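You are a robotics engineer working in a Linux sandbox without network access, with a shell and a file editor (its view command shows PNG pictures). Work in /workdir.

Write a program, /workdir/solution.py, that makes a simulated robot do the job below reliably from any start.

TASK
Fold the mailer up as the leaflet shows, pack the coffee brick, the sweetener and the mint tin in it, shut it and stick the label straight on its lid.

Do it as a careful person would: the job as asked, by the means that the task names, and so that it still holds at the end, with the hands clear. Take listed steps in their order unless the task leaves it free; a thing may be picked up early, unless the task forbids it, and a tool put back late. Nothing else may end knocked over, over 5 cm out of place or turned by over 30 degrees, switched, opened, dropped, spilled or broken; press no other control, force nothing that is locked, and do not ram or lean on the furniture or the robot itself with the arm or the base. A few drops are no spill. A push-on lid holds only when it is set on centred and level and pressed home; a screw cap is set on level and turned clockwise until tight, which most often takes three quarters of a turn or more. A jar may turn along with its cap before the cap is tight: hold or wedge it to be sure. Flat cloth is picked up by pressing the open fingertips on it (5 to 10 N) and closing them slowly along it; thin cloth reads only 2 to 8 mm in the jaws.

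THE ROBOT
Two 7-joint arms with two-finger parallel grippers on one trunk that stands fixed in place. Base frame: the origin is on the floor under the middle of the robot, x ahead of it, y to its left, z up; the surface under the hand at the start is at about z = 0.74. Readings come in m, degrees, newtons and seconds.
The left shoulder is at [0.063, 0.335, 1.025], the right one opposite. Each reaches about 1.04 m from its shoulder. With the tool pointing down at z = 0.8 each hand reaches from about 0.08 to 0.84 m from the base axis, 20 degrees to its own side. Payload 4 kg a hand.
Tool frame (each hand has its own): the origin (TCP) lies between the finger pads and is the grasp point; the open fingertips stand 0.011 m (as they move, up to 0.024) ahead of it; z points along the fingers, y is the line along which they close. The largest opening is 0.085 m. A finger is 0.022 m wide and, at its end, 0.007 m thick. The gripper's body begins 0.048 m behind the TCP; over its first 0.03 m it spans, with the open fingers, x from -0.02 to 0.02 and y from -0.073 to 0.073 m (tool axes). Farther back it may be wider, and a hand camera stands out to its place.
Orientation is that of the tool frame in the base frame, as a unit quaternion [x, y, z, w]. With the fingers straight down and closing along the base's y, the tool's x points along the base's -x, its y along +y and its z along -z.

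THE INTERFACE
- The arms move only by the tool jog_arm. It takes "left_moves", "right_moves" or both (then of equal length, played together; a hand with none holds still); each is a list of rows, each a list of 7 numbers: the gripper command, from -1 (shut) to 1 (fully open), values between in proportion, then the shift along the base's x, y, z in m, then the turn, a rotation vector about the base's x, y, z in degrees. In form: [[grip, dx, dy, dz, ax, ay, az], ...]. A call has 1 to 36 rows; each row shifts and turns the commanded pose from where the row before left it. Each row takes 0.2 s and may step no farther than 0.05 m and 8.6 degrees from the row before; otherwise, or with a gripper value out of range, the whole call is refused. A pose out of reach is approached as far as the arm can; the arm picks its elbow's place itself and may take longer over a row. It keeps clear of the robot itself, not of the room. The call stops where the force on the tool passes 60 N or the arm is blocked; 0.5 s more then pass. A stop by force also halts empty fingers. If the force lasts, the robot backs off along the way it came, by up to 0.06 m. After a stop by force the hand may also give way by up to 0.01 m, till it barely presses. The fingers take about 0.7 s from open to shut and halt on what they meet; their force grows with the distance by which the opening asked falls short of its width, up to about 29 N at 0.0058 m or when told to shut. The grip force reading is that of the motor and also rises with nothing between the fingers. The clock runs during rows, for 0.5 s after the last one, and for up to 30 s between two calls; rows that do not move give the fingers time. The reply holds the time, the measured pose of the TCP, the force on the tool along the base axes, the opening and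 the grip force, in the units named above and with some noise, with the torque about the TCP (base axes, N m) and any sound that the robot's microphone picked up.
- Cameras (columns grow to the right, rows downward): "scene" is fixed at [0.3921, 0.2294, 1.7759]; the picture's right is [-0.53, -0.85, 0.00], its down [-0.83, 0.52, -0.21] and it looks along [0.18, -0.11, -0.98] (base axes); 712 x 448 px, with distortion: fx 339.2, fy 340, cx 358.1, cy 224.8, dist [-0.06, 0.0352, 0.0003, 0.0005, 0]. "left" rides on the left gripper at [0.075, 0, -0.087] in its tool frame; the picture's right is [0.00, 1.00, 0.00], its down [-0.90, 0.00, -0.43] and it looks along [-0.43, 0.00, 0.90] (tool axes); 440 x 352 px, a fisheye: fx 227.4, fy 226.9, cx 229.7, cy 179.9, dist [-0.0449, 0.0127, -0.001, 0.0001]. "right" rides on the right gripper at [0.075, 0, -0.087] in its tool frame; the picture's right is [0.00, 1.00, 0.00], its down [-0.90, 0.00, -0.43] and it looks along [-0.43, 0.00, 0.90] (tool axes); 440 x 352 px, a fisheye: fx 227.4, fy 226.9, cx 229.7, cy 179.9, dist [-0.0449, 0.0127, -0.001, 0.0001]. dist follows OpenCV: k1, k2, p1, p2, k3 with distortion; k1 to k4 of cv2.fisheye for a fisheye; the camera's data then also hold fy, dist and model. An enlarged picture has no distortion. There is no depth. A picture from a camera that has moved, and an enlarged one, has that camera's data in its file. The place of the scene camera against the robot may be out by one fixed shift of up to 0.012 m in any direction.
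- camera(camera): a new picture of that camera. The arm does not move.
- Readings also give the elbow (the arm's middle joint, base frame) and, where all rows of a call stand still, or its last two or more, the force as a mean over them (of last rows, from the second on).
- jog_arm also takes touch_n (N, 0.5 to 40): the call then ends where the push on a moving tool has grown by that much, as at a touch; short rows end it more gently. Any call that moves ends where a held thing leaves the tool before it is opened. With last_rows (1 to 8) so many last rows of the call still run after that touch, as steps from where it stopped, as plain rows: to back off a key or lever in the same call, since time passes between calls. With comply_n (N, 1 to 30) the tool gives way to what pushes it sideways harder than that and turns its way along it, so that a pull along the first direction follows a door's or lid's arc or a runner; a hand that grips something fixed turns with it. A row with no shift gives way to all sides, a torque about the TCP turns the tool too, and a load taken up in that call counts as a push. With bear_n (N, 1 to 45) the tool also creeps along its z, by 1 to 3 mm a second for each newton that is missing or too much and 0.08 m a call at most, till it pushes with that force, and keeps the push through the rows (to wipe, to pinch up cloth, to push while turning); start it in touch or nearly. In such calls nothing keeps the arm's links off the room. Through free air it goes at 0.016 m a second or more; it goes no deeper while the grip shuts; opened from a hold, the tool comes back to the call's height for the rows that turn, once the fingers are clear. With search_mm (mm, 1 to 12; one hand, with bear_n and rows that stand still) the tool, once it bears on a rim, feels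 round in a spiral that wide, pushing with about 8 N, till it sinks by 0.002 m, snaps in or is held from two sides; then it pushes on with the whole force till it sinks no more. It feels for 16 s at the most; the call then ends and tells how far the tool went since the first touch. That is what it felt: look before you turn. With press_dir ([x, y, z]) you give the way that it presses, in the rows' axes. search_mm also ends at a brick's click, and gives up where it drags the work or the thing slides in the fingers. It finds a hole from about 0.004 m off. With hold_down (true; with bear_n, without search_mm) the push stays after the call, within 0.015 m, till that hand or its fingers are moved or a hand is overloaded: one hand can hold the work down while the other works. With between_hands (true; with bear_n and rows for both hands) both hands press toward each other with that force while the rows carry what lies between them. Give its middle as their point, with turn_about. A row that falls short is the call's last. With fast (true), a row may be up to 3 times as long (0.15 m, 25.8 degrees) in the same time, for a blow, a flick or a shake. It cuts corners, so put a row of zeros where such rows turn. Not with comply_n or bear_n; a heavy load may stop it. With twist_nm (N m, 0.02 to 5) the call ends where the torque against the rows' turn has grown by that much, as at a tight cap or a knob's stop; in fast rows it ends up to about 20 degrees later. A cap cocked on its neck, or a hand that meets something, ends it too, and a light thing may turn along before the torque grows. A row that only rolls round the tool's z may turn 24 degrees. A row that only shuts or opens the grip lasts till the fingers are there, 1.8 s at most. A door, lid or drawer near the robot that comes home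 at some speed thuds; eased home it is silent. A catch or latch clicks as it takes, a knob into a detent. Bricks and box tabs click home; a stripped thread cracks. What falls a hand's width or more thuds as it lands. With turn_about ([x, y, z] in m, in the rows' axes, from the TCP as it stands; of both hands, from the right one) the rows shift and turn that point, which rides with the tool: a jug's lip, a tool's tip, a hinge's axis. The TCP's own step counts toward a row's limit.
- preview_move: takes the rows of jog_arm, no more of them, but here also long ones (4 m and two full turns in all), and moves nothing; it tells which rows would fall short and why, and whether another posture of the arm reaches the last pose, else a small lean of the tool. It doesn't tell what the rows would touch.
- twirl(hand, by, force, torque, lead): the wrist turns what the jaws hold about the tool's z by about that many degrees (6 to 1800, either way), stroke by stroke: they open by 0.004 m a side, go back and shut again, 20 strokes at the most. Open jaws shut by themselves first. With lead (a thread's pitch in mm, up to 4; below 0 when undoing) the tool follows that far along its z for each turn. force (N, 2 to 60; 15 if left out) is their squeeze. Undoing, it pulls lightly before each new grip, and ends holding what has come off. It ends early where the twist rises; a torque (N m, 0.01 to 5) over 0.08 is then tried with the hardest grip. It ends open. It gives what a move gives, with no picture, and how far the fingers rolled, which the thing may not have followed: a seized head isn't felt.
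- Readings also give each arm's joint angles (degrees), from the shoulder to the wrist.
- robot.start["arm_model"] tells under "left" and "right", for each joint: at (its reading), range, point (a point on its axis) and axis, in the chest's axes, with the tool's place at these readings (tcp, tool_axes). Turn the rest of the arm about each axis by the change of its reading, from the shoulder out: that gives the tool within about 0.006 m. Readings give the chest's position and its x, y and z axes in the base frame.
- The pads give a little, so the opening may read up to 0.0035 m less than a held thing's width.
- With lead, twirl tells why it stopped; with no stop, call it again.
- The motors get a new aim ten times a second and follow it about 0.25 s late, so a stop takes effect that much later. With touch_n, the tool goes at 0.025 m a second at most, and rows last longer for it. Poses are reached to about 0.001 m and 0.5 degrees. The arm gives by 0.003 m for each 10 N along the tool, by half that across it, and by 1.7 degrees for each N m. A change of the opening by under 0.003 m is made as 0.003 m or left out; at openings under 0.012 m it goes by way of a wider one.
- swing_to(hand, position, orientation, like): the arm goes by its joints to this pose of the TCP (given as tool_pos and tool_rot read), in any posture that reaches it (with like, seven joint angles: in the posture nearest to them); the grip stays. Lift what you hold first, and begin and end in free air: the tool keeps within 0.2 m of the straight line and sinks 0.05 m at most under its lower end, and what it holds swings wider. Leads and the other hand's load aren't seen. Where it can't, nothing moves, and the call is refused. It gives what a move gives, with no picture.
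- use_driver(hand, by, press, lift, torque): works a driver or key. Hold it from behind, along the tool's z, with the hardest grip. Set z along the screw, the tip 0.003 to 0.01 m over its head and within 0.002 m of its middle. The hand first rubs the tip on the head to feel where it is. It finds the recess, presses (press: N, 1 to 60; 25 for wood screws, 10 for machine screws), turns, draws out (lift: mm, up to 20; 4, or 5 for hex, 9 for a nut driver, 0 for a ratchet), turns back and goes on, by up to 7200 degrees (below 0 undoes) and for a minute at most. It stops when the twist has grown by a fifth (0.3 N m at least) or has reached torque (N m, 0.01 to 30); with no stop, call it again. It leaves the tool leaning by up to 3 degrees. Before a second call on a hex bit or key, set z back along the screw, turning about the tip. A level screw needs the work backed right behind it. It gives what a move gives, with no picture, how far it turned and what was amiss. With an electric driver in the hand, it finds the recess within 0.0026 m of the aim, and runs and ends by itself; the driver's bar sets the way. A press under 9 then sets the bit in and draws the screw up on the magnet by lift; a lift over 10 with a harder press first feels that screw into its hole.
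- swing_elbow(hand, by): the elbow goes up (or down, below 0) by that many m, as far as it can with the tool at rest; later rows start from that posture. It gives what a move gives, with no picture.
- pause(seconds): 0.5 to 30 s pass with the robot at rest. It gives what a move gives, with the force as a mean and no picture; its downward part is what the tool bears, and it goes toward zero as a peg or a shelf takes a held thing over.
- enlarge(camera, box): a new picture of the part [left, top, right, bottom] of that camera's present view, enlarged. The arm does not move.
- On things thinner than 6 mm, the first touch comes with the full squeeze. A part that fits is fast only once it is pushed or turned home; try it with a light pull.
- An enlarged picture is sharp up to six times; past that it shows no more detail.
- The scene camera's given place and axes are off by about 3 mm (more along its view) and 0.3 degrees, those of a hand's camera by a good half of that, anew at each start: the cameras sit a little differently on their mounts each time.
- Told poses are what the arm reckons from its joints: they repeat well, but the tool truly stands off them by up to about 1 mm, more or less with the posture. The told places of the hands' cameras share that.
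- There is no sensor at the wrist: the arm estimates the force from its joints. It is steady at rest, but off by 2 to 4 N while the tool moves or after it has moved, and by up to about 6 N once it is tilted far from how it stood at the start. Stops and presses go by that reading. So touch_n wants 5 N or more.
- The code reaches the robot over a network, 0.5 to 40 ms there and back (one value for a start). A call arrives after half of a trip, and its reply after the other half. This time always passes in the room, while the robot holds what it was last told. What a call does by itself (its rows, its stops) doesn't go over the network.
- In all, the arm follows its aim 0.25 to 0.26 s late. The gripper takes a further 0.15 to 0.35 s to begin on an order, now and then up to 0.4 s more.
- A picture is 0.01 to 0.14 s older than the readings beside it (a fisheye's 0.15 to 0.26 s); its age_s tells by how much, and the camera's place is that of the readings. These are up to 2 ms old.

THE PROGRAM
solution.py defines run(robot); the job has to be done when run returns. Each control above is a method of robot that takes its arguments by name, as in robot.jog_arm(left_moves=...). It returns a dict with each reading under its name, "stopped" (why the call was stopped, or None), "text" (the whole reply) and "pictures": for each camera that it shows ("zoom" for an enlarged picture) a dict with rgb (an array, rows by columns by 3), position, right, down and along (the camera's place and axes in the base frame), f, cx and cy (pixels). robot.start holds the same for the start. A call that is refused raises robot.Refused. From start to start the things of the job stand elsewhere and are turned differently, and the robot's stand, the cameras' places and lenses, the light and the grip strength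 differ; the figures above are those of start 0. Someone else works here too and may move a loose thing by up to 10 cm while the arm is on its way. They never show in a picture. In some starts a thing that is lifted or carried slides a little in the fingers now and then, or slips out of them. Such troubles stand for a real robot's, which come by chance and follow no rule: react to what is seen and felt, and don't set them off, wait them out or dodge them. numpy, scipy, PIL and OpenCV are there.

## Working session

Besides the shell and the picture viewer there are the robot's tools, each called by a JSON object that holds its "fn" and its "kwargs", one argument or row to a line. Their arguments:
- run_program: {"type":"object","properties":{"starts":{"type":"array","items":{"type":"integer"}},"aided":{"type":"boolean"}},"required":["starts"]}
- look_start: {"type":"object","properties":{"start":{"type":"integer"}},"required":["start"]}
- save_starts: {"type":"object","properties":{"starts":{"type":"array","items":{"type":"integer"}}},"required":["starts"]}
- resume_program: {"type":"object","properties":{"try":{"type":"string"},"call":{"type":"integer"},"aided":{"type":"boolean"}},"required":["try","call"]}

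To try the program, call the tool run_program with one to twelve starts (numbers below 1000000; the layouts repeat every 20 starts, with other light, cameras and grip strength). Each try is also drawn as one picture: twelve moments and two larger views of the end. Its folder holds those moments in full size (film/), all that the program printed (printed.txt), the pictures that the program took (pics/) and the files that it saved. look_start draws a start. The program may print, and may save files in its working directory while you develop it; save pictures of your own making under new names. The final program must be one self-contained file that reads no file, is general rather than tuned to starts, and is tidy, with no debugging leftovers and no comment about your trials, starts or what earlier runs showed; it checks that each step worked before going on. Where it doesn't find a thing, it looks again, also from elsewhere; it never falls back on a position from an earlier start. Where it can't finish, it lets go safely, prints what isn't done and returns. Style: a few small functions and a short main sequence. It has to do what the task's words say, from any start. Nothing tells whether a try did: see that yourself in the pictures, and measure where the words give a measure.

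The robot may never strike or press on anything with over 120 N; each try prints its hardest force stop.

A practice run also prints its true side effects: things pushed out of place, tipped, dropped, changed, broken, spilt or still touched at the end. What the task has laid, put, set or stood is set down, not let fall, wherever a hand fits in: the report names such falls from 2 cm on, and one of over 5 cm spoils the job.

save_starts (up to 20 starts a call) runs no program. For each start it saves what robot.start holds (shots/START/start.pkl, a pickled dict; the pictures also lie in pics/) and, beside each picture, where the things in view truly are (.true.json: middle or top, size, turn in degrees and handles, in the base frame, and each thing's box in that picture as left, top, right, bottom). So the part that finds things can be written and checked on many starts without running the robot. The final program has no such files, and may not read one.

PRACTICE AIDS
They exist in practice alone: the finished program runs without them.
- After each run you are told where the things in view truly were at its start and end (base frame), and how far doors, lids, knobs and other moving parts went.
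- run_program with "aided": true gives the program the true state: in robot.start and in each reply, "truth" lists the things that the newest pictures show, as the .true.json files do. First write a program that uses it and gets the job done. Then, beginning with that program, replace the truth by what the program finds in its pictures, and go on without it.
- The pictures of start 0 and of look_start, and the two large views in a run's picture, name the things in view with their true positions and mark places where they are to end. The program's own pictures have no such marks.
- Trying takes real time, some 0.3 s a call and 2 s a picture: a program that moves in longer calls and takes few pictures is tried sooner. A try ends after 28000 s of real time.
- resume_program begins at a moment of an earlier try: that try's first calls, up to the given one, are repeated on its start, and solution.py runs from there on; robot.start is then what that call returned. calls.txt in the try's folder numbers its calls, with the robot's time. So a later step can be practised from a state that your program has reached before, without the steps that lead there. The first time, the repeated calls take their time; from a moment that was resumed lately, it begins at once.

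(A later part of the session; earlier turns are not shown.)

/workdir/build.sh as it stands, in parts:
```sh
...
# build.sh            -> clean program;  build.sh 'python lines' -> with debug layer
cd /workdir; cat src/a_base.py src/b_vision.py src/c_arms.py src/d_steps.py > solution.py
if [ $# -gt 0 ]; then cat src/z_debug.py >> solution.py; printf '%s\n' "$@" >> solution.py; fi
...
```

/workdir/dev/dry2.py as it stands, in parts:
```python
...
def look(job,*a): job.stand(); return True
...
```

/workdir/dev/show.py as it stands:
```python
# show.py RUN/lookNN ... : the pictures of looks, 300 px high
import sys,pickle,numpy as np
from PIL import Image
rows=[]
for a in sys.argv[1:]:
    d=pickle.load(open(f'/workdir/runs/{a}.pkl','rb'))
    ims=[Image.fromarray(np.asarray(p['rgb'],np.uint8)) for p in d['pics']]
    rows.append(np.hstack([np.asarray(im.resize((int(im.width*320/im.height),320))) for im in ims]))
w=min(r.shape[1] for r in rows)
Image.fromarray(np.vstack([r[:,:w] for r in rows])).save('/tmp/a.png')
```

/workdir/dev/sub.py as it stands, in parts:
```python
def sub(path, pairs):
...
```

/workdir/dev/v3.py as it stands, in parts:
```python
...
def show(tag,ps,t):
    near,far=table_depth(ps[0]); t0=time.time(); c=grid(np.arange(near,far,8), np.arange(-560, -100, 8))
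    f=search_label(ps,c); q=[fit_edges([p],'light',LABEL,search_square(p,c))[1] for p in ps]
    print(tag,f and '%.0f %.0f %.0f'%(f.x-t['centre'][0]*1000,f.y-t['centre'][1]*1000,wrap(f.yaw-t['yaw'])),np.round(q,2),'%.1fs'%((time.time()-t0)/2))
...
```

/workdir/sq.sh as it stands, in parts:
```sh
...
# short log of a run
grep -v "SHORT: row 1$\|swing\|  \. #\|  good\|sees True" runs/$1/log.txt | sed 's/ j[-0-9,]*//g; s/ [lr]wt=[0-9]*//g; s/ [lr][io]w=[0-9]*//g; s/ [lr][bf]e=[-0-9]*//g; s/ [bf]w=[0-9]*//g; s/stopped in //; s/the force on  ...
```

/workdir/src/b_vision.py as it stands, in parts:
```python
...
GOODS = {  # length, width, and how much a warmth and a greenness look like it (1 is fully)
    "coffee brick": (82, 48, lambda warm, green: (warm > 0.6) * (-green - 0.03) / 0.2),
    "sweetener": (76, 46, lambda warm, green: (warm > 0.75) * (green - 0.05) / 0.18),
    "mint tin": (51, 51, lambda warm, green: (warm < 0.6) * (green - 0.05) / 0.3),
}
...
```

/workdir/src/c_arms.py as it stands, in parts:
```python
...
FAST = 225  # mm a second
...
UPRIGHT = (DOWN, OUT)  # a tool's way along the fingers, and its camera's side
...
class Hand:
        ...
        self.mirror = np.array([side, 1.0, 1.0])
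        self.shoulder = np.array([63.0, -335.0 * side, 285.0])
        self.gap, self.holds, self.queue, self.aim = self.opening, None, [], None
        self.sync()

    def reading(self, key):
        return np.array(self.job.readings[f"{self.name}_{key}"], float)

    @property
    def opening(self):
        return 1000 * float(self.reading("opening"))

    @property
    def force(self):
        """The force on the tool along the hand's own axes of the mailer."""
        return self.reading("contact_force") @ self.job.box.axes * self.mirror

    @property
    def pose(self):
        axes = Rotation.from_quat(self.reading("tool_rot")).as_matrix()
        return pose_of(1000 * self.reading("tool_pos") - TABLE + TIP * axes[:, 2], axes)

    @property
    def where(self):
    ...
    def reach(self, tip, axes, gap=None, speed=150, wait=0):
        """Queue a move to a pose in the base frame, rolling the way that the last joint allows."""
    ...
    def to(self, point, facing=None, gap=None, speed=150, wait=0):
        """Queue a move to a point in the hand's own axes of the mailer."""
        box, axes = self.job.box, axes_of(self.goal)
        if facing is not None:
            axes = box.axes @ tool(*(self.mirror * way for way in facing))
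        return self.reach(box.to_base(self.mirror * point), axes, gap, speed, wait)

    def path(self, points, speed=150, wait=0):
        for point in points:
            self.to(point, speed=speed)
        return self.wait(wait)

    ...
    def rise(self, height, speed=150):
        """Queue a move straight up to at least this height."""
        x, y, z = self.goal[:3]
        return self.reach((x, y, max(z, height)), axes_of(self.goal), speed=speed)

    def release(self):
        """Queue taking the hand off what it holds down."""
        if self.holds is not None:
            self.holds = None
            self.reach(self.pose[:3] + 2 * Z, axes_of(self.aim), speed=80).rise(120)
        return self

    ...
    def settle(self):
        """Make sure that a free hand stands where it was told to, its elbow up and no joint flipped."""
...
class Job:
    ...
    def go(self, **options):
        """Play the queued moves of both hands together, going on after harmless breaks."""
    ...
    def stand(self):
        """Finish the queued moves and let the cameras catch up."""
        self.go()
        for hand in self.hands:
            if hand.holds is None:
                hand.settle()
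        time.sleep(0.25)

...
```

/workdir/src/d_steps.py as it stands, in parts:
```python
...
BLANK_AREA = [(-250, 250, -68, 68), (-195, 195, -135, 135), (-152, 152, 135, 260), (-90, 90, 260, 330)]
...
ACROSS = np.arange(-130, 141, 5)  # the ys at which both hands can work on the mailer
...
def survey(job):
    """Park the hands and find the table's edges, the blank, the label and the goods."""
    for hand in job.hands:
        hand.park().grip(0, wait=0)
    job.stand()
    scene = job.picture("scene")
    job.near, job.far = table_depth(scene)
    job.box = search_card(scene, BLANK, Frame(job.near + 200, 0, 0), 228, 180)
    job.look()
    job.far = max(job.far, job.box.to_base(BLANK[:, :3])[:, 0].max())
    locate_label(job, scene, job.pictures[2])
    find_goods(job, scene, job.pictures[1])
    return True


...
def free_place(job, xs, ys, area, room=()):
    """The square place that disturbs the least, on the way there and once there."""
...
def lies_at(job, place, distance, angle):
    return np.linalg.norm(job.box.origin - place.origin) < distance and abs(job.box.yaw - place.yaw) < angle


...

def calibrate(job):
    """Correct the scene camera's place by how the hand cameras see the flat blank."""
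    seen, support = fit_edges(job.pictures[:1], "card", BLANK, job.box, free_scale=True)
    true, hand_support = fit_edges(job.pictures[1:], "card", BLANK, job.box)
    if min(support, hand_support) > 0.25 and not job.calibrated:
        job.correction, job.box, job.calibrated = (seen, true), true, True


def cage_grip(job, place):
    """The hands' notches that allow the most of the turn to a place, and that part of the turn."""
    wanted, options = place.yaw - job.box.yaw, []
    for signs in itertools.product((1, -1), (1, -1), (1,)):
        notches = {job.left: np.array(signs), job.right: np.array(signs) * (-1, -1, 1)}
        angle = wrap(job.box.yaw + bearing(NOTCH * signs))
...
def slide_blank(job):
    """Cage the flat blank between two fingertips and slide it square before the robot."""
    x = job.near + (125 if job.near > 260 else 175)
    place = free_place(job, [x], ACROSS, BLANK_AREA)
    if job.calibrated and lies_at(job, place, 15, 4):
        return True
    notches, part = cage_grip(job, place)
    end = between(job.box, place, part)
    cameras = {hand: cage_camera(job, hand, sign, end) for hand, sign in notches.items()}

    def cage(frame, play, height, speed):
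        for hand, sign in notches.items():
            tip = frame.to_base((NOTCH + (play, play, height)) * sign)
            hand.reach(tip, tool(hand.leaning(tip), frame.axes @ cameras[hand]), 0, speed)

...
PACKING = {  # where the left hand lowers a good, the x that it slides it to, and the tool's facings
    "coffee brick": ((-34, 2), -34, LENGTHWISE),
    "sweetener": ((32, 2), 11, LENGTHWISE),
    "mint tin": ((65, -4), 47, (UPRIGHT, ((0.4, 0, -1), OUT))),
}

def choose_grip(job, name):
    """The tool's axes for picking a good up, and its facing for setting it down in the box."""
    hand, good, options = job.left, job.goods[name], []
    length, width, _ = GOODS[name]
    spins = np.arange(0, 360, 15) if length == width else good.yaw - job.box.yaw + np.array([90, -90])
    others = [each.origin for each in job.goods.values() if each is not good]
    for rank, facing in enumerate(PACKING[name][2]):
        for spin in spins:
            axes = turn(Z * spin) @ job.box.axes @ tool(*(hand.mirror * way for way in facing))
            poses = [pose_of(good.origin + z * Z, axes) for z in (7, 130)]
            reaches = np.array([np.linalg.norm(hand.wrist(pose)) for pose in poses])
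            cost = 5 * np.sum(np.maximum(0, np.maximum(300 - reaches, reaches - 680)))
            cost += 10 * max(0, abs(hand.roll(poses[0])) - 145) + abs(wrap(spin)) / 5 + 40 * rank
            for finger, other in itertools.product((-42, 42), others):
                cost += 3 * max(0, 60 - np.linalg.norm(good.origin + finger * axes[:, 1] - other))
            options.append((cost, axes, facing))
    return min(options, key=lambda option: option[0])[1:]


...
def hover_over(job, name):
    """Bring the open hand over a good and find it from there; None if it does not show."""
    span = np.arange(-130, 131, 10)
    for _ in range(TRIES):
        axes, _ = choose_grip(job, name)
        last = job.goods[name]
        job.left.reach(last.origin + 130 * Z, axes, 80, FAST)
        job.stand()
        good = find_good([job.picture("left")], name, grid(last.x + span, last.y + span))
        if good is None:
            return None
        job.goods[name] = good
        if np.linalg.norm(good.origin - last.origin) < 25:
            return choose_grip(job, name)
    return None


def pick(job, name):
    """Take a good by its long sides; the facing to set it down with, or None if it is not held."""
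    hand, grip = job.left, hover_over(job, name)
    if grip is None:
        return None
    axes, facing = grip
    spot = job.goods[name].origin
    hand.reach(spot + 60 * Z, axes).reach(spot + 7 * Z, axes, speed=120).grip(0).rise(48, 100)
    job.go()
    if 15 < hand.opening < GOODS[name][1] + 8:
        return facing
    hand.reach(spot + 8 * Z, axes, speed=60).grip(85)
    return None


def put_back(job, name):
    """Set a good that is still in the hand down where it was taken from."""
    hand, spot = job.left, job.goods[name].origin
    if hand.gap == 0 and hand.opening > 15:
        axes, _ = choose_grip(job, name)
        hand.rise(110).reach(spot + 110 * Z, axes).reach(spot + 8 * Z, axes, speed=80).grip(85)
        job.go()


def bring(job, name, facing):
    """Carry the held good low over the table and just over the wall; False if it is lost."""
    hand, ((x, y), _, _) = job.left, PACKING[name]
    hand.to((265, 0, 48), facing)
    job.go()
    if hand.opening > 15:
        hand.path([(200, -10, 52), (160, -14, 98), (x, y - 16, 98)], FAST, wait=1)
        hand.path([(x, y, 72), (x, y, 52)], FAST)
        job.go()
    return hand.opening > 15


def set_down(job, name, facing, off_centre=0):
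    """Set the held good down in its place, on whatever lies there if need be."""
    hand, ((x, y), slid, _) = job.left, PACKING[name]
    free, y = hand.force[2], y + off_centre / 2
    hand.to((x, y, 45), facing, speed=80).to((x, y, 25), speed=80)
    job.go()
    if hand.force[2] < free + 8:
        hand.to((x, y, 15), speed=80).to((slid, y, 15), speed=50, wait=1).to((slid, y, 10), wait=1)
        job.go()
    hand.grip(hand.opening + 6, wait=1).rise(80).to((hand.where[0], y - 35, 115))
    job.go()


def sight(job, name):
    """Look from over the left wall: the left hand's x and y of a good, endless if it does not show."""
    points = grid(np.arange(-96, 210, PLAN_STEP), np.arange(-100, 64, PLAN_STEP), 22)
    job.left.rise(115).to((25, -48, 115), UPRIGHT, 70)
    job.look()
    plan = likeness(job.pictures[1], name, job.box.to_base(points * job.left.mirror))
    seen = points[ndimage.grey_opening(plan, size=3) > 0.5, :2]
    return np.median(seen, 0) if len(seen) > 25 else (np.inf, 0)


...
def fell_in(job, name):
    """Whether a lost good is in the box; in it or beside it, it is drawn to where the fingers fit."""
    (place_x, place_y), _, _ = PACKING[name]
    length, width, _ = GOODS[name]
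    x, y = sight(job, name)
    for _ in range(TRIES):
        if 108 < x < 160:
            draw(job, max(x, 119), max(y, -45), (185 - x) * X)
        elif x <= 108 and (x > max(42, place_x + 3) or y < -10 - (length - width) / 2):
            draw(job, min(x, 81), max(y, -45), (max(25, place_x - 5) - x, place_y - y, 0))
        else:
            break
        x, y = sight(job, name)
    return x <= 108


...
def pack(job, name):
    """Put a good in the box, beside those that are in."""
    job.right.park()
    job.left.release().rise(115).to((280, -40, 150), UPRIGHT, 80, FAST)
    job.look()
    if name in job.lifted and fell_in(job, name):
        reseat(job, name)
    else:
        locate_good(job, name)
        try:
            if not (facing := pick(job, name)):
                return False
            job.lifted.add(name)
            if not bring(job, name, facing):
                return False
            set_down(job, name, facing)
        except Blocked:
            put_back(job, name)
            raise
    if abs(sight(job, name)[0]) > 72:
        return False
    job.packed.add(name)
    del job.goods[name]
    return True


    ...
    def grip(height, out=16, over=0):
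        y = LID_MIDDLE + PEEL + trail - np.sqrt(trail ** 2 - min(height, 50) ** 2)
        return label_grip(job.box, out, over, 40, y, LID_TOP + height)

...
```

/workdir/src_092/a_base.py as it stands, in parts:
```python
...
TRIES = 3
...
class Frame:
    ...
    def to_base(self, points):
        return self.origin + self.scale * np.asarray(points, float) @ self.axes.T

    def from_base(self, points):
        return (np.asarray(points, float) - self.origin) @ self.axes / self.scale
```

```bash
cd /workdir; f() { sed -n "/== $2/,/== $3/p" runs/098_start$1/log.txt | grep -v "swing #\|SHORT: row 1$" | sed 's/mailer: [-0-9,]*//; s/    \. //; s/ | r .*//; s/: [-0-9,]*$//; s/stopped in //; s/; the commanded.*//' | cut -c1-130; }; f 106 19 21; echo; f 108 21 22; echo; f 111 20 21
```

```text
== 19 pack coffee brick #172 t=395
#173 t=399 l 284,-42,145 e4,-2,-5 F-0,-0,0 o80.0 j-31,32,-52,105,-150,-58,58
#175 t=403 l 363,-107,271 e0,-0,1 F-1,-1,-2 o80.0 j-37,8,-33,102,-175,-72,93
  look22 #176 t=403 498,14,-91  q=0.93 
  BLOCKED it found no way there; nothing moved l 363,-107,271 e0,-0,1 F-1,-1,-2 o80.0 j-37,8,-33,102,-175,-72,93
#177 t=405 l 364,-108,291 e1,-1,1 F-0,-0,-2 o80.0 j-40,8,-36,98,-175,-76,93
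#178 t=406 r 396,-90,291 e0,-2,1 F-0,0,-0 o0.0 j1,5,10,100,-1,75,-80
#179 t=406 l 364,-107,271 e1,-0,1 F2,-1,2 o80.0 j-40,9,-36,101,-174,-72,92
#181 t=423 r 396,-90,270 e-0,-2,0 F1,1,1 o0.0 j1,6,10,103,-1,72,-80
  look23 #185 t=426 500,12,-91  q=1.68 
== 19 pack coffee brick #185 t=426
#186 t=428 l 280,-41,150 e0,-1,0 F-0,-1,2 o80.0 j-15,25,-27,105,14,54,-108
  look24 #189 t=428 500,12,-91  q=1.39 
  good coffee brick 444,364 coffee brick
  good sweetener 743,296 sweetener
  good mint tin 842,350 mint tin
#192 t=433 l 351,-62,130 e-0,-1,-0 F-1,0,-0 o80.0 j-20,18,-13,118,-1,37,-148
  good coffee brick 446,364 coffee brick
#194 t=442 l 351,-60,48 e-0,-1,0 F0,-1,-2 o48.1 j-34,46,-50,107,44,57,-15
#195 t=446 l 265,-2,48 e-0,-2,0 F1,-1,1 o48.1 j-36,62,-77,113,76,65,108
   STOP #196 row 4 (left hand): the held thing left the tool
#197 t=450 l -34,2,52 e0,-0,-0 F-0,0,1 o0.0 j9,65,-69,86,71,72,92
  FAILED
#198 t=453 l -34,2,290 e0,-0,0 F-0,1,-1 o0.0 j11,49,-79,63,57,97,108
#199 t=454 r 393,-94,291 e-0,-0,1 F1,1,0 o0.0 j-31,7,-26,99,3,75,-86
#200 t=461 l 367,-105,269 e0,-1,-1 F0,0,-1 o0.0 j-38,8,-33,102,4,71,-87
#202 t=463 r 393,-94,271 e-1,0,1 F2,-0,1 o0.0 j-31,8,-25,101,4,72,-86
  look25 #206 t=464 499,12,-91  q=0.96 
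== 19 pack coffee brick #206 t=464
#207 t=466 l 280,-41,150 e-0,-1,-0 F0,-0,2 o80.0 j-17,25,-31,105,16,54,-110
  look26 #210 t=466 500,12,-91  q=1.39 
#211 t=469 l 25,-48,114 e0,-0,-1 F1,0,1 o69.9 j19,38,-28,91,21,57,-144
  look27 #215 t=470 500,12,-90  q=1.07 
  sight #215 coffee brick inf,0
  good coffee brick 498,242 coffee brick
  good sweetener 743,296 sweetener
  good mint tin 842,350 mint tin
#218 t=478 l 230,-5,130 e1,-1,-0 F-1,-1,-1 o80.0 j-12,22,-35,123,50,26,-62
  good coffee brick 496,243 coffee brick
#220 t=483 l 231,-7,48 e0,-1,-0 F2,0,0 o48.1 j15,30,-1,129,96,6,-111
#221 t=484 l 266,-0,48 e1,-0,-0 F-1,-0,-0 o48.1 j6,30,-4,129,104,6,-112
#222 t=487 l -33,1,51 e1,-1,-1 F1,-0,-1 o48.1 j37,42,-17,100,53,35,-91
#223 t=488 l -34,1,25 e-0,-1,-0 F0,0,-1 o48.1 j38,45,-16,101,57,33,-96
#224 t=489 l -33,1,10 e1,-1,-0 F1,-0,0 o48.1 j39,46,-14,101,59,31,-98
#225 t=492 l -32,-34,115 e1,-1,-0 F-0,1,0 o53.9 j36,34,-22,102,48,42,-88
#226 t=495 l 27,-49,114 e2,-1,-1 F1,-2,-1 o69.9 j27,35,-14,92,10,55,-135
  look28 #229 t=495 500,11,-90  q=1.07 
  sight #229 coffee brick -28,-4
== 20 pack sweetener #229 t=495
#230 t=498 l 281,-41,149 e1,-1,-1 F-1,0,1 o80.0 j-5,22,-13,106,6,52,-101
  look29 #233 t=498 499,11,-91  q=1.39 
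  good sweetener 743,296 sweetener
  good mint tin 842,350 mint tin
#236 t=503 l 287,241,130 e-1,0,-0 F2,-1,0 o80.0 j-1,47,-19,72,35,50,-54
  good sweetener 742,299 sweetener
   STOP #238 row 12 (left hand): the held thing left the tool
#239 t=509 l 291,239,48 e0,0,-0 F0,0,-0 o0.0 j1,52,-14,76,38,39,-61
  FAILED
#240 t=512 l 290,238,289 e-1,-0,-1 F0,1,0 o85.3 j-0,40,-21,54,29,72,-45
#241 t=512 r 392,-95,290 e-0,-0,0 F2,0,0 o0.0 j-31,7,-25,99,3,75,-85
#242 t=516 l 368,-104,271 e0,-0,1 F-1,-1,-0 o85.3 j-20,6,-12,102,1,71,-83
#244 t=518 r 392,-95,271 e-0,-0,1 F-0,0,1 o0.0 j-30,8,-25,102,4,72,-85
  look30 #248 t=518 499,11,-91  q=1.82 
== 20 pack sweetener #248 t=518
#249 t=520 l 280,-40,150 e-0,-0,-0 F1,-0,-1 o80.3 j-14,25,-26,105,13,54,-108
  look31 #252 t=520 499,11,-91  q=1.39 
  good sweetener 764,283 sweetener
  good mint tin 842,350 mint tin
#255 t=526 l 276,262,130 e1,-0,0 F1,-2,0 o80.3 j-4,52,-29,65,44,57,-60
  good sweetener 763,286 sweetener
#258 t=532 l 278,260,48 e0,-1,-0 F2,-0,0 o45.2 j6,54,-7,70,28,41,-53
#259 t=534 l 265,0,49 e-0,0,1 F-1,-1,-0 o45.2 j14,30,6,129,41,0,-50
#260 t=537 l 32,1,51 e0,-1,-1 F-0,1,0 o45.2 j46,37,5,109,33,21,-71
#261 t=538 l 32,2,25 e0,0,0 F1,-2,1 o45.2 j48,40,8,110,34,16,-73
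#262 t=540 l 10,2,14 e-1,0,4 F4,-1,8 o45.2 j51,43,10,108,33,16,-75
#263 t=542 l 11,-34,115 e0,-1,-0 F1,0,1 o51.6 j49,29,2,108,29,31,-69
#264 t=546 l 25,-48,115 e0,0,0 F0,-0,1 o70.5 j43,34,11,92,-8,54,-119
  look32 #267 t=546 501,11,-90  q=1.07 
  sight #267 sweetener 8,0
== 21 pack mint tin #267 t=546

== 21 pack mint tin #215 t=475
#216 t=478 l 281,-39,150 e1,1,0 F-1,-0,-2 o79.9 j27,20,8,108,-4,52,-108
  look26 #219 t=478 473,-93,-89  q=1.50 
  good mint tin 664,208 mint tin
#222 t=481 l 298,197,130 e0,1,-0 F-0,-1,-1 o79.9 j15,49,9,59,-7,73,-98
  good mint tin 666,207 mint tin
#224 t=485 l 296,199,48 e0,1,0 F-1,3,-2 o0.0 j15,54,8,64,-7,62,-98
  FAILED
#225 t=489 l 296,198,289 e0,0,-1 F-1,0,-2 o85.3 j14,47,10,33,-7,100,-100
#226 t=489 r 286,-77,289 e-0,0,-1 F-0,1,-1 o0.0 j-6,5,2,100,-0,75,-81
#227 t=492 l 475,-64,270 e1,1,0 F-1,2,-1 o85.3 j3,6,14,103,-2,71,-79
#229 t=495 r 286,-77,269 e-1,0,-1 F1,0,0 o0.0 j-6,6,2,102,-0,71,-81
  look27 #233 t=497 473,-93,-89  q=1.46 
== 21 pack mint tin #233 t=497
#234 t=500 l 281,-40,150 e1,-0,0 F-0,1,-0 o80.4 j-2,24,-31,107,15,53,-127
  look28 #237 t=500 473,-93,-89  q=1.50 
  good mint tin 612,264 mint tin
#240 t=504 l 354,145,131 e-0,0,1 F1,-0,-2 o80.4 j-7,44,-26,75,19,66,-112
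  good mint tin 598,255 mint tin
#243 t=510 l 346,131,49 e-0,0,1 F0,1,-2 o20.9 j-2,47,-17,83,15,52,-110
#244 t=512 l 265,0,48 e0,0,-0 F-0,3,-1 o20.9 j9,37,-17,106,16,40,-126
#245 t=515 l 65,-4,51 e-0,0,-1 F-1,2,-0 o20.9 j32,46,-16,84,15,52,-143
#246 t=516 l 65,-4,25 e0,-0,-0 F-0,-1,-2 o20.9 j32,49,-15,85,15,48,-144
#247 t=518 l 47,-4,10 e-0,-0,0 F-1,1,-0 o20.9 j34,51,-14,82,15,48,-144
#248 t=520 l 47,-39,116 e0,-0,1 F1,2,-2 o26.7 j35,40,-17,83,12,58,-146
#249 t=522 l 25,-48,115 e0,-0,-0 F-0,3,-1 o70.8 j38,41,-16,81,12,60,-148
  look29 #252 t=522 472,-89,-89  q=1.82 
  sight #252 mint tin 48,0
== 22 place_for_lid  #252 t=522

== 20 pack sweetener #214 t=486
#215 t=489 l 280,-39,150 e0,1,-0 F2,-2,0 o80.0 j39,22,20,107,-10,52,-106
  look25 #218 t=489 472,-117,-89  q=1.43 
  good sweetener 578,270 sweetener
  good mint tin 630,151 mint tin
#221 t=496 l 385,115,130 e0,1,0 F1,-2,-2 o80.0 j-16,29,-21,106,-3,28,36
  good sweetener 574,277 sweetener
   STOP #223 row 12 (left hand): the held thing left the tool
#224 t=501 l 391,111,48 e-1,0,0 F2,-2,-0 o0.0 j-16,38,-20,112,-1,14,37
  FAILED
#225 t=505 l 392,110,290 e-0,-0,-0 F2,-2,0 o85.1 j-21,17,-24,91,-5,55,35
#226 t=505 r 262,-77,290 e1,1,0 F-1,1,0 o0.0 j-12,6,-3,99,0,75,-82
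#227 t=510 l 497,-62,270 e-1,0,-0 F1,-1,0 o85.1 j-10,6,-2,102,0,71,-82
#229 t=512 r 262,-77,270 e1,1,0 F-1,2,0 o0.0 j-12,6,-3,102,0,72,-82
  look26 #233 t=514 472,-117,-89  q=1.04 
== 20 pack sweetener #233 t=514
#234 t=517 l 280,-41,150 e0,-1,-0 F3,-2,-1 o80.0 j2,25,-31,106,16,54,-131
  look27 #237 t=517 472,-117,-89  q=1.14 
  good sweetener 577,270 sweetener
  good mint tin 630,153 mint tin
#240 t=523 l 385,113,129 e1,0,-1 F-1,-2,0 o80.0 j-41,44,-63,106,50,38,-10
  good sweetener 574,276 sweetener
#243 t=531 l 392,110,48 e1,-0,-0 F1,-1,-1 o46.1 j-16,38,-18,111,-9,16,48
#244 t=533 l 266,-0,48 e1,-0,-0 F1,-2,0 o46.1 j54,33,28,127,-33,6,-1
#245 t=535 l 32,2,51 e0,0,-1 F2,-1,1 o46.1 j84,52,50,94,-35,37,-27
#246 t=536 l 33,2,25 e1,0,-0 F1,-2,1 o46.1 j82,54,47,94,-36,33,-26
#247 t=538 l 12,3,10 e1,1,-0 F2,-2,-1 o45.4 j82,58,47,91,-37,35,-29
#248 t=541 l 13,-33,115 e1,0,0 F0,-2,-2 o51.2 j91,48,56,91,-30,46,-33
#249 t=544 l 26,-49,114 e1,-1,-1 F-1,0,0 o70.4 j80,56,66,78,-51,78,-105
  look28 #253 t=547 474,-116,-88  q=1.00 
  sight #253 sweetener 8,4
== 21 pack mint tin #253 t=547
```

```bash
cd /workdir; f() { sed -n "/== $2/,/== $3/p" runs/098_start$1/log.txt | grep -v "swing #\|SHORT: row 1$" | sed 's/mailer: [-0-9,]*//; s/    \. //; s/ j[-0-9,]*//g; s/: [-0-9,]*$//; s/stopped in //; s/; the commanded.*//' | cut -c1-150; }; f 105 25 27 | head -40; echo; f 109 26 27 | head -30; echo; f 111 16 19 | head -50
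```

```text
== 25 fold_wing right #254 t=543
   STOP #255 row 4 (right hand): the held thing left the tool
#256 t=552 l 133,-16,141 e0,-1,-0 F1,-1,-2 o60.1 | r 240,41,200 e0,1,0 F2,4,-2 o0.0
  look32 #261 t=556 511,32,-89  q=2.36 
#262 t=558 l 103,-16,67 e0,-1,-1 F-1,-2,-1 o60.1
#263 t=560 l 104,-15,62 e0,2,15 F3,-5,27 o66.0
#264 t=560 l 104,-16,61 e3,3,16 F7,-5,30 o67.2
#266 t=571 r 220,-19,190 e-0,1,-0 F2,5,-1 o0.0
  look33 #269 t=571 512,30,-89  q=1.64 
  sees True 0.1 0.1 0.1 | 1.0 0.2 0.2 | 0.0 0.0 0.0 |
== 26 shut_lid  #269 t=571
#270 t=578 r 230,1,271 e-0,1,1 F0,1,-1 o84.4
   STOP #273 row 12 (left hand): the held thing left the tool
  BLOCKED the hold on the mailer is lost l 104,-18,45 e-0,1,-0 F-0,-1,-2 o60.1 | r 0,-35,115 e0,-0,-0 F-0,-0,-1 o84.4
#275 t=599 r 0,-35,290 e0,-0,-0 F-0,0,-1 o84.4
#276 t=603 l 103,-19,289 e-0,-0,-1 F-1,-1,0 o69.9
#277 t=605 l 352,-104,270 e-0,0,0 F-0,1,2 o69.9
#279 t=611 r 407,-122,269 e-1,-0,-1 F-0,1,-1 o84.4
  look34 #283 t=615 507,21,-89  q=2.04 
== 26 shut_lid  #283 t=615
#284 t=618 l 133,-16,142 e-0,-1,0 F2,-1,-2 o59.5 | r 230,0,270 e-0,0,-0 F1,1,-1 o84.4
  look35 #288 t=619 506,21,-89  q=2.11 
#289 t=621 l 103,-15,68 e0,0,0 F0,-2,0 o60.1
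#290 t=622 l 104,-16,62 e-0,1,15 F3,-4,29 o66.4
#291 t=623 l 104,-16,61 e3,2,15 F7,-4,33 o68.4
#293 t=637 r -0,-36,116 e-0,-1,1 F0,-0,-1 o82.4
   STOP #294 row 4 (left hand): the held thing left the tool
#295 t=640 l 190,-20,170 e0,0,0 F0,0,-2 o60.1 | r 230,-20,200 e-0,-0,0 F1,-0,-1 o82.4
  look36 #298 t=640 506,20,-89  q=1.45 
== 27 place_for_label  #298 t=640

== 26 shut_lid  #307 t=610
#308 t=617 r 231,-0,271 e1,-0,1 F-1,0,0 o84.0
#311 t=633 r 0,-36,116 e0,-1,1 F-1,1,0 o84.0
   STOP #312 row 5 (left hand): the held thing left the tool
#313 t=636 l 190,-20,171 e0,-0,1 F-1,2,-0 o60.1 | r 230,-20,200 e-0,-0,-0 F-2,0,-0 o84.0
  look38 #316 t=636 509,31,-91  q=0.61 
  FAILED
#317 t=639 l 192,-21,290 e-0,-0,0 F-0,1,-0 o69.9
#318 t=641 r 227,-15,291 e-0,0,1 F-2,0,0 o84.0
#319 t=643 l 345,-116,270 e-1,-0,-0 F-0,1,-0 o69.9
#321 t=649 r 413,-100,270 e-1,1,0 F0,1,0 o84.0
  look39 #325 t=653 509,32,-91  q=0.93 
== 26 shut_lid  #325 t=653
#326 t=656 l 135,-15,141 e2,0,-0 F-1,2,1 o60.1 | r 229,-0,271 e-1,-0,1 F-1,2,-1 o84.0
  look40 #330 t=657 509,32,-91  q=1.14 
#331 t=660 l 103,-15,68 e0,-0,0 F1,1,1 o60.1
#332 t=661 l 104,-15,63 e0,2,16 F4,-1,32 o62.4
#333 t=663 l 104,-15,63 e3,3,17 F8,-2,35 o61.6
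#335 t=677 r -1,-34,115 e-1,1,0 F-1,1,1 o81.9
   STOP #336 row 5 (left hand): the held thing left the tool
#337 t=680 l 190,-20,170 e-0,0,0 F-1,3,0 o60.1 | r 231,-20,200 e1,0,0 F-1,2,-0 o81.9
  look41 #340 t=680 507,31,-91  q=1.50 
== 27 place_for_label  #340 t=680

== 16 crease_inner_wall left #145 t=329
#146 t=331 l 262,-8,108 e-1,0,-2 F2,-1,-1 o0.0
  look19 #149 t=331 470,-111,-91  q=0.78 
#150 t=334 l 257,-7,0 e5,1,1 F12,-1,8 o0.0
#151 t=339 l 244,-8,45 e9,0,-2 F8,-0,-0 o0.0
#152 t=345 l 231,-21,111 e-4,-1,1 F2,0,-1 o0.0
  look20 #155 t=345 470,-110,-90  q=0.82 
  sees True 0.2 nan nan nan | 0.1 0.0 0.1 0.1 | 1.0 1.0 1.0 1.0 |
== 17 raise_outer_wall left #155 t=345
#156 t=346 l 232,-17,110 e-0,1,0 F2,-1,-0 o0.0
#157 t=350 l 187,-17,1 e1,1,2 F6,-1,6 o0.0
#158 t=354 l 166,-18,47 e-2,0,-1 F6,-1,-2 o0.0
#159 t=359 l 229,-18,121 e-1,-0,1 F0,0,-1 o0.0
  sees True 0.1 0.1 0.1 nan | -0.0 0.0 -0.0 0.0 | 1.0 1.0 1.0 1.1 |
== 18 roll_inner_wall left #162 t=359
#164 t=374 l 93,1,28 e-7,1,23 F2,-11,42 o23.0
#165 t=377 l 93,1,28 e-7,1,23 F3,-11,44 o22.7
#166 t=380 l 93,1,28 e0,0,-0 F3,-12,46 o22.4
#167 t=383 l 93,1,28 e0,0,0 F3,-11,44 o22.1
#168 t=386 l 93,1,28 e0,0,0 F3,-11,44 o21.8
#169 t=389 l 93,3,22 e-1,1,-5 F2,-8,43 o22.7
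#170 t=392 l 93,3,22 e1,0,-0 F3,-8,42 o21.1
#171 t=393 l 96,-1,10 e-4,-1,-15 F-10,0,13 o31.4
  FAILED
#172 t=398 l 106,-3,282 e9,-2,-8 F-0,-1,-1 o70.1
#173 t=402 r 27,-11,291 e-0,-1,1 F-2,3,-1 o0.0
#174 t=405 l 498,-76,261 e8,-3,-9 F1,-0,1 o70.1
#176 t=413 r 270,-69,271 e0,-1,1 F-1,1,-0 o0.0
  look21 #180 t=415 473,-114,-89  q=1.27 
== 18 place_for_side left #180 t=415
  good coffee brick 756,85 coffee brick
  good sweetener 577,270 sweetener
  good mint tin 627,150 mint tin
#182 t=418 l 495,-64,270 e-0,-0,-0 F2,-0,-0 o70.1
== 18 roll_inner_wall left #182 t=418
#183 t=420 r 56,-5,114 e1,0,-0 F1,2,0 o0.0
  look22 #187 t=421 473,-114,-89  q=1.09 
#188 t=424 r 26,-4,14 e1,1,-0 F-2,3,1 o0.0
#189 t=426 r 26,-4,8 e0,3,15 F2,-2,33 o0.0
#190 t=426 r 27,-4,8 e-2,6,15 F-3,4,32 o0.0
   TEXT #192 heard: click, click
#192 t=446 l 99,1,16 e-0,1,11 F1,-4,22 o9.6
#193 t=448 l 100,-0,25 e0,-0,0 F2,-3,-3 o29.4
== 19 pack coffee brick #193 t=448
```

```bash
cd /workdir; python3 dev/show.py 098_start109/look37 098_start109/look38 098_start109/look41 098_start105/look34
```

```text
(no output)
```

View /tmp/a.png

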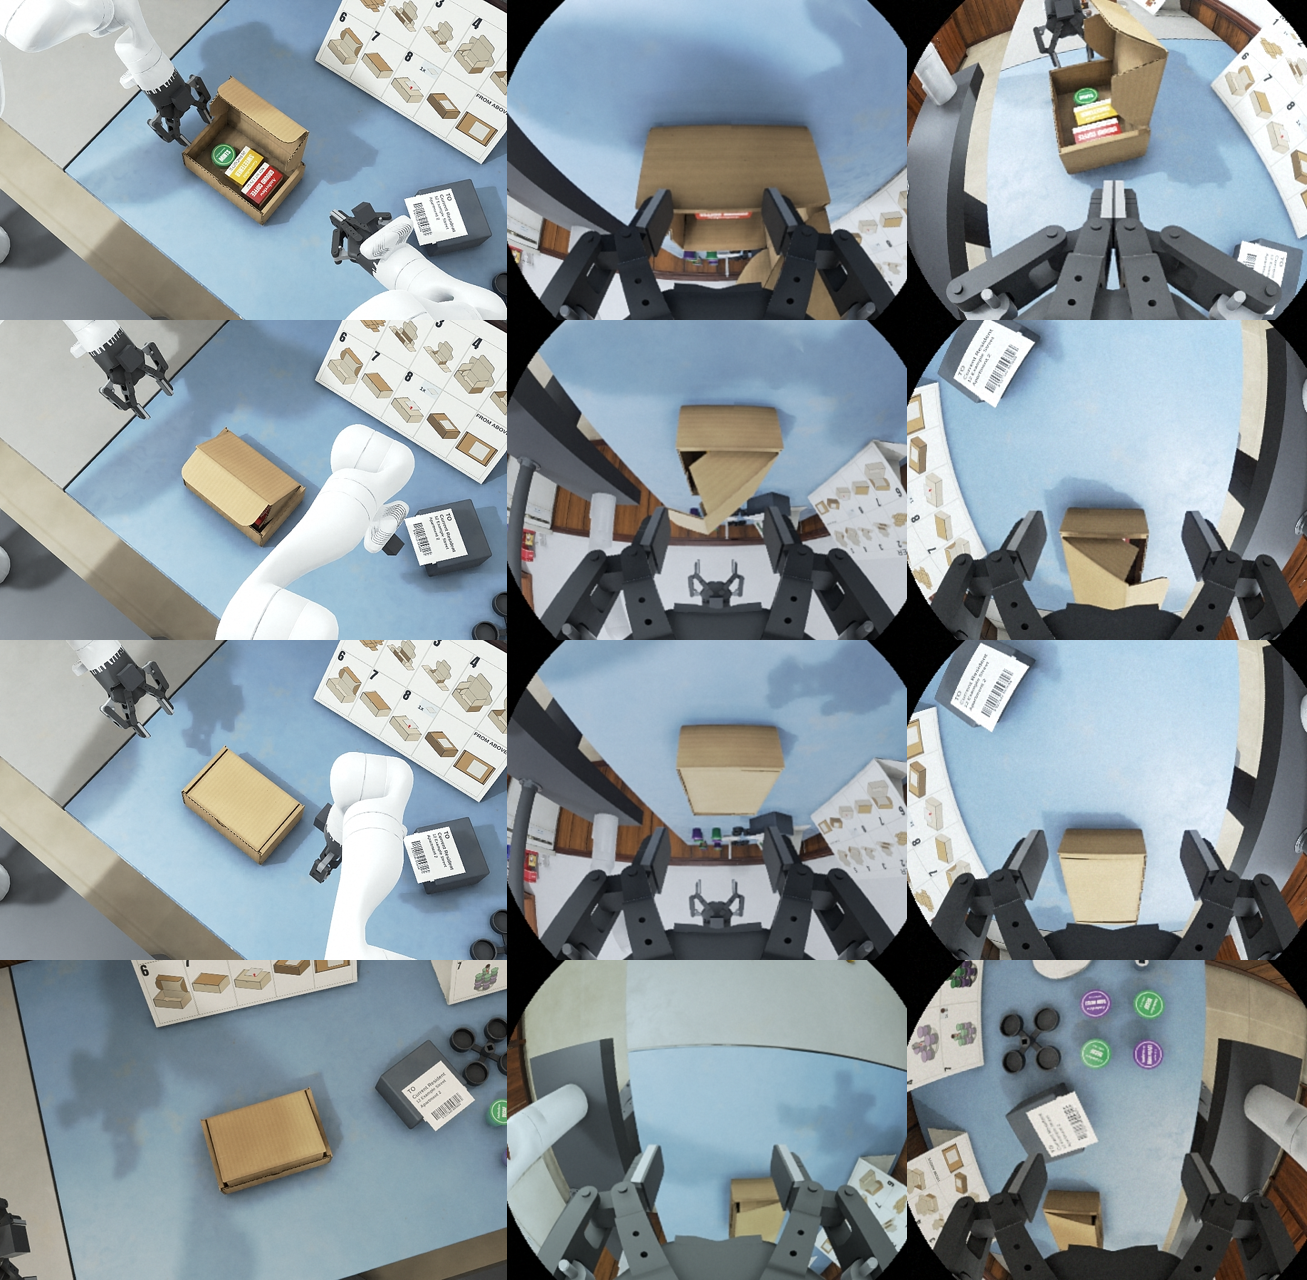

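```bash
cd /workdir; rm -rf src_098; cp -r src src_098; cat dev/sub.py; cat > /tmp/e.py <<'EOF'
exec(open('dev/sub.py').read())
sub('d_steps.py',[
('''        job.correction, job.box, job.calibrated = (seen, true), true, True
''','''        job.correction, job.box, job.calibrated = (seen, true), true, True
        job.near, job.far = (true.to_base(seen.from_base(x * X))[0] for x in (job.near, job.far))


def blank_place(job):
    """The blank's front edge lies just over the table's, or well inside where that is too near."""
    return free_place(job, [job.near + (120 if job.near > 260 else 175)], ACROSS, BLANK_AREA)
'''),
('''    x = job.near + (125 if job.near > 260 else 175)
    place = free_place(job, [x], ACROSS, BLANK_AREA)
    if job.calibrated and lies_at(job, place, 15, 4):
''','''    place = blank_place(job)
    if job.calibrated and lies_at(job, place, 10, 4):
'''),
('''    calibrate(job)
    cage(job.box, 9, 10, 150)
''','''    calibrate(job)
    place = blank_place(job)
    cage(job.box, 9, 10, 150)
'''),
('''    job.look()
    return lies_at(job, place, 15, 4)
''','''    job.look()
    return lies_at(job, place, 10, 4)
'''),
('''

def choose_grip(job, name):
''','''ASIDE = 300  # the left hand's x at which it clears the wing of the upright lid


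def way_past_lid(job, name, height):
    """The left hand's point between the mailer's side and a good."""
    x, y, _ = job.box.from_base(job.goods[name].origin) * job.left.mirror
    return max(x, ASIDE), min(y, 170), height


def stand_aside(job):
    job.left.release().rise(115).to((ASIDE, -40, 150), UPRIGHT, 80, FAST)
    job.look()


def choose_grip(job, name):
'''),
('''    span = np.arange(-130, 131, 10)
    for _ in range(TRIES):
''','''    span = np.arange(-130, 131, 10)
    job.left.to(way_past_lid(job, name, 150), speed=FAST)
    for _ in range(TRIES):
'''),
('''    if 15 < hand.opening < GOODS[name][1] + 8:
''','''    if hand.loaded and hand.opening < GOODS[name][1] + 8:
'''),
(('def put_back(job, name):','def set_down('),'''def put_back(job, name):
    """Set a good that is still in the hand down where it was taken from."""
    hand, spot = job.left, job.goods[name].origin
    if hand.loaded:
        axes, _ = choose_grip(job, name)
        hand.rise(110).path([(ASIDE, -20, 110), way_past_lid(job, name, 48)])
        hand.reach(spot + 48 * Z, axes).reach(spot + 8 * Z, axes, speed=80).grip(85)
        job.go()


def bring(job, name, facing):
    """Carry the held good low over the table and just over the wall; False if it is lost."""
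    hand, ((x, y), _, _), known = job.left, PACKING[name], job.box
    hand.to(way_past_lid(job, name, 48)).to((ASIDE, 0, 48), facing)
    job.look()
    if lies_at(job, known, 6, 3):  # the earlier look had the better view
        job.box = known
    if hand.loaded:
        hand.to((ASIDE, 0, 48), facing)
        hand.path([(200, -10, 52), (160, -14, 98), (x, y - 16, 98)], FAST, wait=1)
        hand.path([(x, y, 72), (x, y, 52)], FAST)
        job.go()
    return hand.loaded


'''),
('''    """Look from over the left wall: the left hand's x and y of a good, endless if it does not show."""
''','''    """The left hand's x and y of a good in the box or by its left wall; endless if it is not there."""
'''),
('''    return np.median(seen, 0) if len(seen) > 25 else (np.inf, 0)
''','''    return np.median(seen, 0) if len(seen) > 25 and np.median(seen[:, 1]) > -70 else (np.inf, 0)
'''),
('''        x, y = sight(job, name)
    return x <= 108
''','''        x, y = sight(job, name)
    if x > 108:
        stand_aside(job)
    return x <= 108
'''),
('''    if hand.opening > 15:
        set_down(job, name, facing, forward)
''','''    if hand.loaded:
        set_down(job, name, facing, forward)
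'''),
('''    job.left.release().rise(115).to((280, -40, 150), UPRIGHT, 80, FAST)
    job.look()
    if name in job.lifted''','''    stand_aside(job)
    if name in job.lifted'''),
])
sub('c_arms.py',[
('''    @property
    def force(self):
''','''    @property
    def loaded(self):
        """Whether the fingers are shut on one of the goods."""
        return self.gap == 0 and self.opening > 15

    @property
    def force(self):
'''),
('''            if hand.holds is None:
                hand.settle()
''','''            if hand.holds is None and not hand.loaded:
                hand.settle()
'''),
])
EOF
python3 /tmp/e.py && sed -n '/^LENGTHWISE/,/^def choose_grip/p;/^def put_back/,/^def sight/p' src/d_steps.py; cat dev/dry2.py
```

```text
def sub(path, pairs):
    s=open('/workdir/src/'+path).read()
    for a,b in pairs:
        if isinstance(a,tuple):
            i=s.index(a[0]); j=s.index(a[1],i); s=s[:i]+b+s[j:]
        else:
            assert s.count(a)==1,(a,s.count(a)); s=s.replace(a,b)
    open('/workdir/src/'+path,'w').write(s)
LENGTHWISE = (((0, 0.4, -1), AHEAD), ((0, 0.15, -1), -AHEAD))
PACKING = {  # where the left hand lowers a good, the x that it slides it to, and the tool's facings
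    "coffee brick": ((-34, 2), -34, LENGTHWISE),
    "sweetener": ((32, 2), 11, LENGTHWISE),
    "mint tin": ((65, -4), 47, (UPRIGHT, ((0.4, 0, -1), OUT))),
}
ASIDE = 300  # the left hand's x at which it clears the wing of the upright lid


def way_past_lid(job, name, height):
    """The left hand's point between the mailer's side and a good."""
    x, y, _ = job.box.from_base(job.goods[name].origin) * job.left.mirror
    return max(x, ASIDE), min(y, 170), height


def stand_aside(job):
    job.left.release().rise(115).to((ASIDE, -40, 150), UPRIGHT, 80, FAST)
    job.look()


def choose_grip(job, name):
def put_back(job, name):
    """Set a good that is still in the hand down where it was taken from."""
    hand, spot = job.left, job.goods[name].origin
    if hand.loaded:
        axes, _ = choose_grip(job, name)
        hand.rise(110).path([(ASIDE, -20, 110), way_past_lid(job, name, 48)])
        hand.reach(spot + 48 * Z, axes).reach(spot + 8 * Z, axes, speed=80).grip(85)
        job.go()


def bring(job, name, facing):
    """Carry the held good low over the table and just over the wall; False if it is lost."""
    hand, ((x, y), _, _), known = job.left, PACKING[name], job.box
    hand.to(way_past_lid(job, name, 48)).to((ASIDE, 0, 48), facing)
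    job.look()
    if lies_at(job, known, 6, 3):  # the earlier look had the better view
        job.box = known
    if hand.loaded:
        hand.to((ASIDE, 0, 48), facing)
        hand.path([(200, -10, 52), (160, -14, 98), (x, y - 16, 98)], FAST, wait=1)
        hand.path([(x, y, 72), (x, y, 52)], FAST)
        job.go()
    return hand.loaded


def set_down(job, name, facing, off_centre=0):
    """Set the held good down in its place, on whatever lies there if need be."""
    hand, ((x, y), slid, _) = job.left, PACKING[name]
    free, y = hand.force[2], y + off_centre / 2
    hand.to((x, y, 45), facing, speed=80).to((x, y, 25), speed=80)
    job.go()
    if hand.force[2] < free + 8:
        hand.to((x, y, 15), speed=80).to((slid, y, 15), speed=50, wait=1).to((slid, y, 10), wait=1)
        job.go()
    hand.grip(hand.opening + 6, wait=1).rise(80).to((hand.where[0], y - 35, 115))
    job.go()


def sight(job, name):
import sys,pickle,json,glob
for f in ('a_base','b_vision','c_arms','d_steps'): exec(open(f'/workdir/src/{f}.py').read())
time.sleep=lambda t:None
sys.path.insert(0,'/workdir/dev'); from arm import Arm
import os; V=os.environ.get('V'); K=float(os.environ.get('K',0))
if os.environ.get('X'): exec(open(os.environ['X']).read())
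def truth(s):
    T={}
    for f in glob.glob(f'/workdir/shots/{s}/pics/*.true.json'):
        j=json.load(open(f))
        for t in (j if isinstance(j,list) else j['things']): T[t['name']]=t
    return T
TF=lambda t:Frame(t['centre'][0]*1000,t['centre'][1]*1000,t['yaw'])
class Fake:
    class Refused(Exception): pass
    def __init__(s,st): s.start=st; s.r={k:v for k,v in st.items() if k not in('pictures',)}; s.r['text']=''; s.r['left_contact_force']=s.r['right_contact_force']=[0,0,32]; s.arm={h:Arm(st['arm_model'][h]) for h in('left','right')}; s.ev=[]; s.stat={}; s.step=''; s.t={}
    def upd(s,h,p,R):
        s.r[h+'_tool_pos']=p.tolist(); s.r[h+'_tool_rot']=Rotation.from_matrix(R).as_quat().tolist()
        hand=s.job.left if h=='left' else s.job.right; pose=pose_of(1000*p-TABLE+TIP*R[:,2],R)
        A=s.arm[h]; A.q,ep,er=A.solve(p,R,A.q); j=np.degrees(A.q); s.r[h+'_joint angles']=j.tolist(); s.r[h+'_elbow']=A.fk(A.q)[3][3].tolist()
        a=s.stat.setdefault((s.step,h[0]),[]); a.append([*j,ep,er])
    def jog_arm(s,**k):
        for h in ('left','right'):
            rows=k.get(h+'_moves')
            if not rows: continue
            n=len(rows); assert n<=36
            for r in rows:
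                assert np.linalg.norm(r[1:4])<=0.05 and np.linalg.norm(r[4:])<=8.6,(s.step,r)
                s.upd(h,np.array(s.r[h+'_tool_pos'])+r[1:4],turn(r[4:])@Rotation.from_quat(s.r[h+'_tool_rot']).as_matrix())
            o=(r[0]+1)*42.5; s.r[h+'_opening']=max(o,48 if 'pack' in s.step else 2.8)/1000
        s.t[s.step]=s.t.get(s.step,0)+0.5+0.2*n
        if V: print('   ',s.step,*[h.name[0]+' '+','.join('%.0f'%v for v in h.where)+' j'+','.join('%.0f'%v for v in h.reading('joint angles')) for h in s.job.hands if h.name+'_moves' in k])
        return dict(s.r,stopped=None,text='heard: click, click' if k.get('bear_n')==44 else '')
    def swing_elbow(s,hand,by):
        A=s.arm[hand]; p=np.array(s.r[hand+'_tool_pos']); R=Rotation.from_quat(s.r[hand+'_tool_rot']).as_matrix(); old=A.q
        for _ in range(150):
            _a,_b,J,pt=A.fk(A.q); n=np.linalg.svd(J)[2][-1]; best=None
            for sg in (1,-1):
                q=A.solve(p,R,np.clip(A.q+sg*0.04*n,*A.lim.T))[0]; d=A.fk(q)[3][3]-pt[3]
                if np.linalg.norm(d)>1e-5 and d[2]/np.linalg.norm(d)>0.17: best=q
            if best is None: break
            A.q=best
        if V: print('    elbow',hand,np.degrees(old).round(),np.degrees(A.q).round())
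        s.ne=getattr(s,'ne',0)+1; s.upd(hand,p,R); s.t[s.step]=s.t.get(s.step,0)+1.5; return dict(s.r,stopped=None)
    def swing_to(s,hand,position,orientation,like):
        A=s.arm[hand]; old=A.q; R=Rotation.from_quat(orientation).as_matrix(); A.q=min((A.solve(np.array(position),R,np.radians(np.add(like,d)),iters=40,like=np.radians(like),k=.2) for d in ([0]*7,[30,-20,0,25,-30,-10,0])),key=lambda r:r[1]+np.linalg.norm(r[0]-np.radians(like))*10)[0]; s.ev.append('swing:%s/%s:%.0f'%(s.step,hand[0],np.degrees(abs(A.q-old).max())))
        if V: print('    swing',np.degrees(old).round(),np.degrees(A.q).round())
        s.upd(hand,np.array(position),Rotation.from_quat(orientation).as_matrix()); s.t[s.step]=s.t.get(s.step,0)+10; return dict(s.r,stopped=None)
def look(job,*a): job.stand(); return True
Job.look=Job.glance=look; Job.sees_past=lambda *a:True; Job.picture=lambda *a:None; Job.close_up=lambda *a:None
def sight(job,name):
    job.left.rise(115).to((25,-48,115),UPRIGHT,70); job.look(); return 0,0
calibrate=lambda j:None; fit_edges=lambda p,l,e,f:(f,99)
for s in map(int,sys.argv[1:]) if sys.argv[1:] else range(20):
    st=pickle.load(open(f'/workdir/shots/{s}/start.pkl','rb')); T=truth(s); rb=Fake(st); job=rb.job=Job(rb); job.pictures=[type('P',(),dict(sample=lambda s,l,p:1-p[...,2]/86))()]*3
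    near,far=table_depth(job.scene); table_depth_=table_depth
    G=dict(globals()); table_depth=lambda p:(near,far); search_label=lambda *a:TF(T['label']); search_card=lambda *a:TF(T['mailer']); find_good=lambda p,n,a:TF(T[n])
    o='%2d'%s
    for pl,step,*a in plan(job):
        rb.step=step.__name__+''.join('.'+getattr(x,'name',x)[0] for x in a); b=job.box
        attempt(job,pl,step,*a)
        if step.__name__.startswith(('slide','place')) and 'label' not in rb.step:
            area=RIGHT_AREA+RIGHT_ROOM if rb.step.endswith('.r') else LEFT_AREA+LEFT_ROOM if rb.step.endswith('.l') else BLANK_AREA if 'lid' not in rb.step else [(-105,105,-70,70)]
            o+=' %.0f,%.0f(c%.0f)'%(job.box.x,job.box.y,crowding(job,job.box,area))
    notes=[]
    for k,v in rb.stat.items():
        v=np.array(v); n=''
        if v[:,7].max()>3 or v[:,8].max()>2: n+=' SHORT%.0f,%.0f'%(v[:,7].max(),v[:,8].max())
        if v[:,1].min()<-3: n+=' j2=%.0f'%v[:,1].min()
        if v[:,5].min()<(30 if 'wing' in k[0] else -80): n+=' j6=%.0f'%v[:,5].min()
        if abs(v[:,2]).max()>90: n+=' j3=%.0f'%abs(v[:,2]).max()
        if n: notes.append('%s/%s%s;'%(*k,n))
    print(o,'t=%.0f'%sum(rb.t.values()),'elb',getattr(rb,'ne',0),*rb.ev,'\n   ',*notes)
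    table_depth=table_depth_
```

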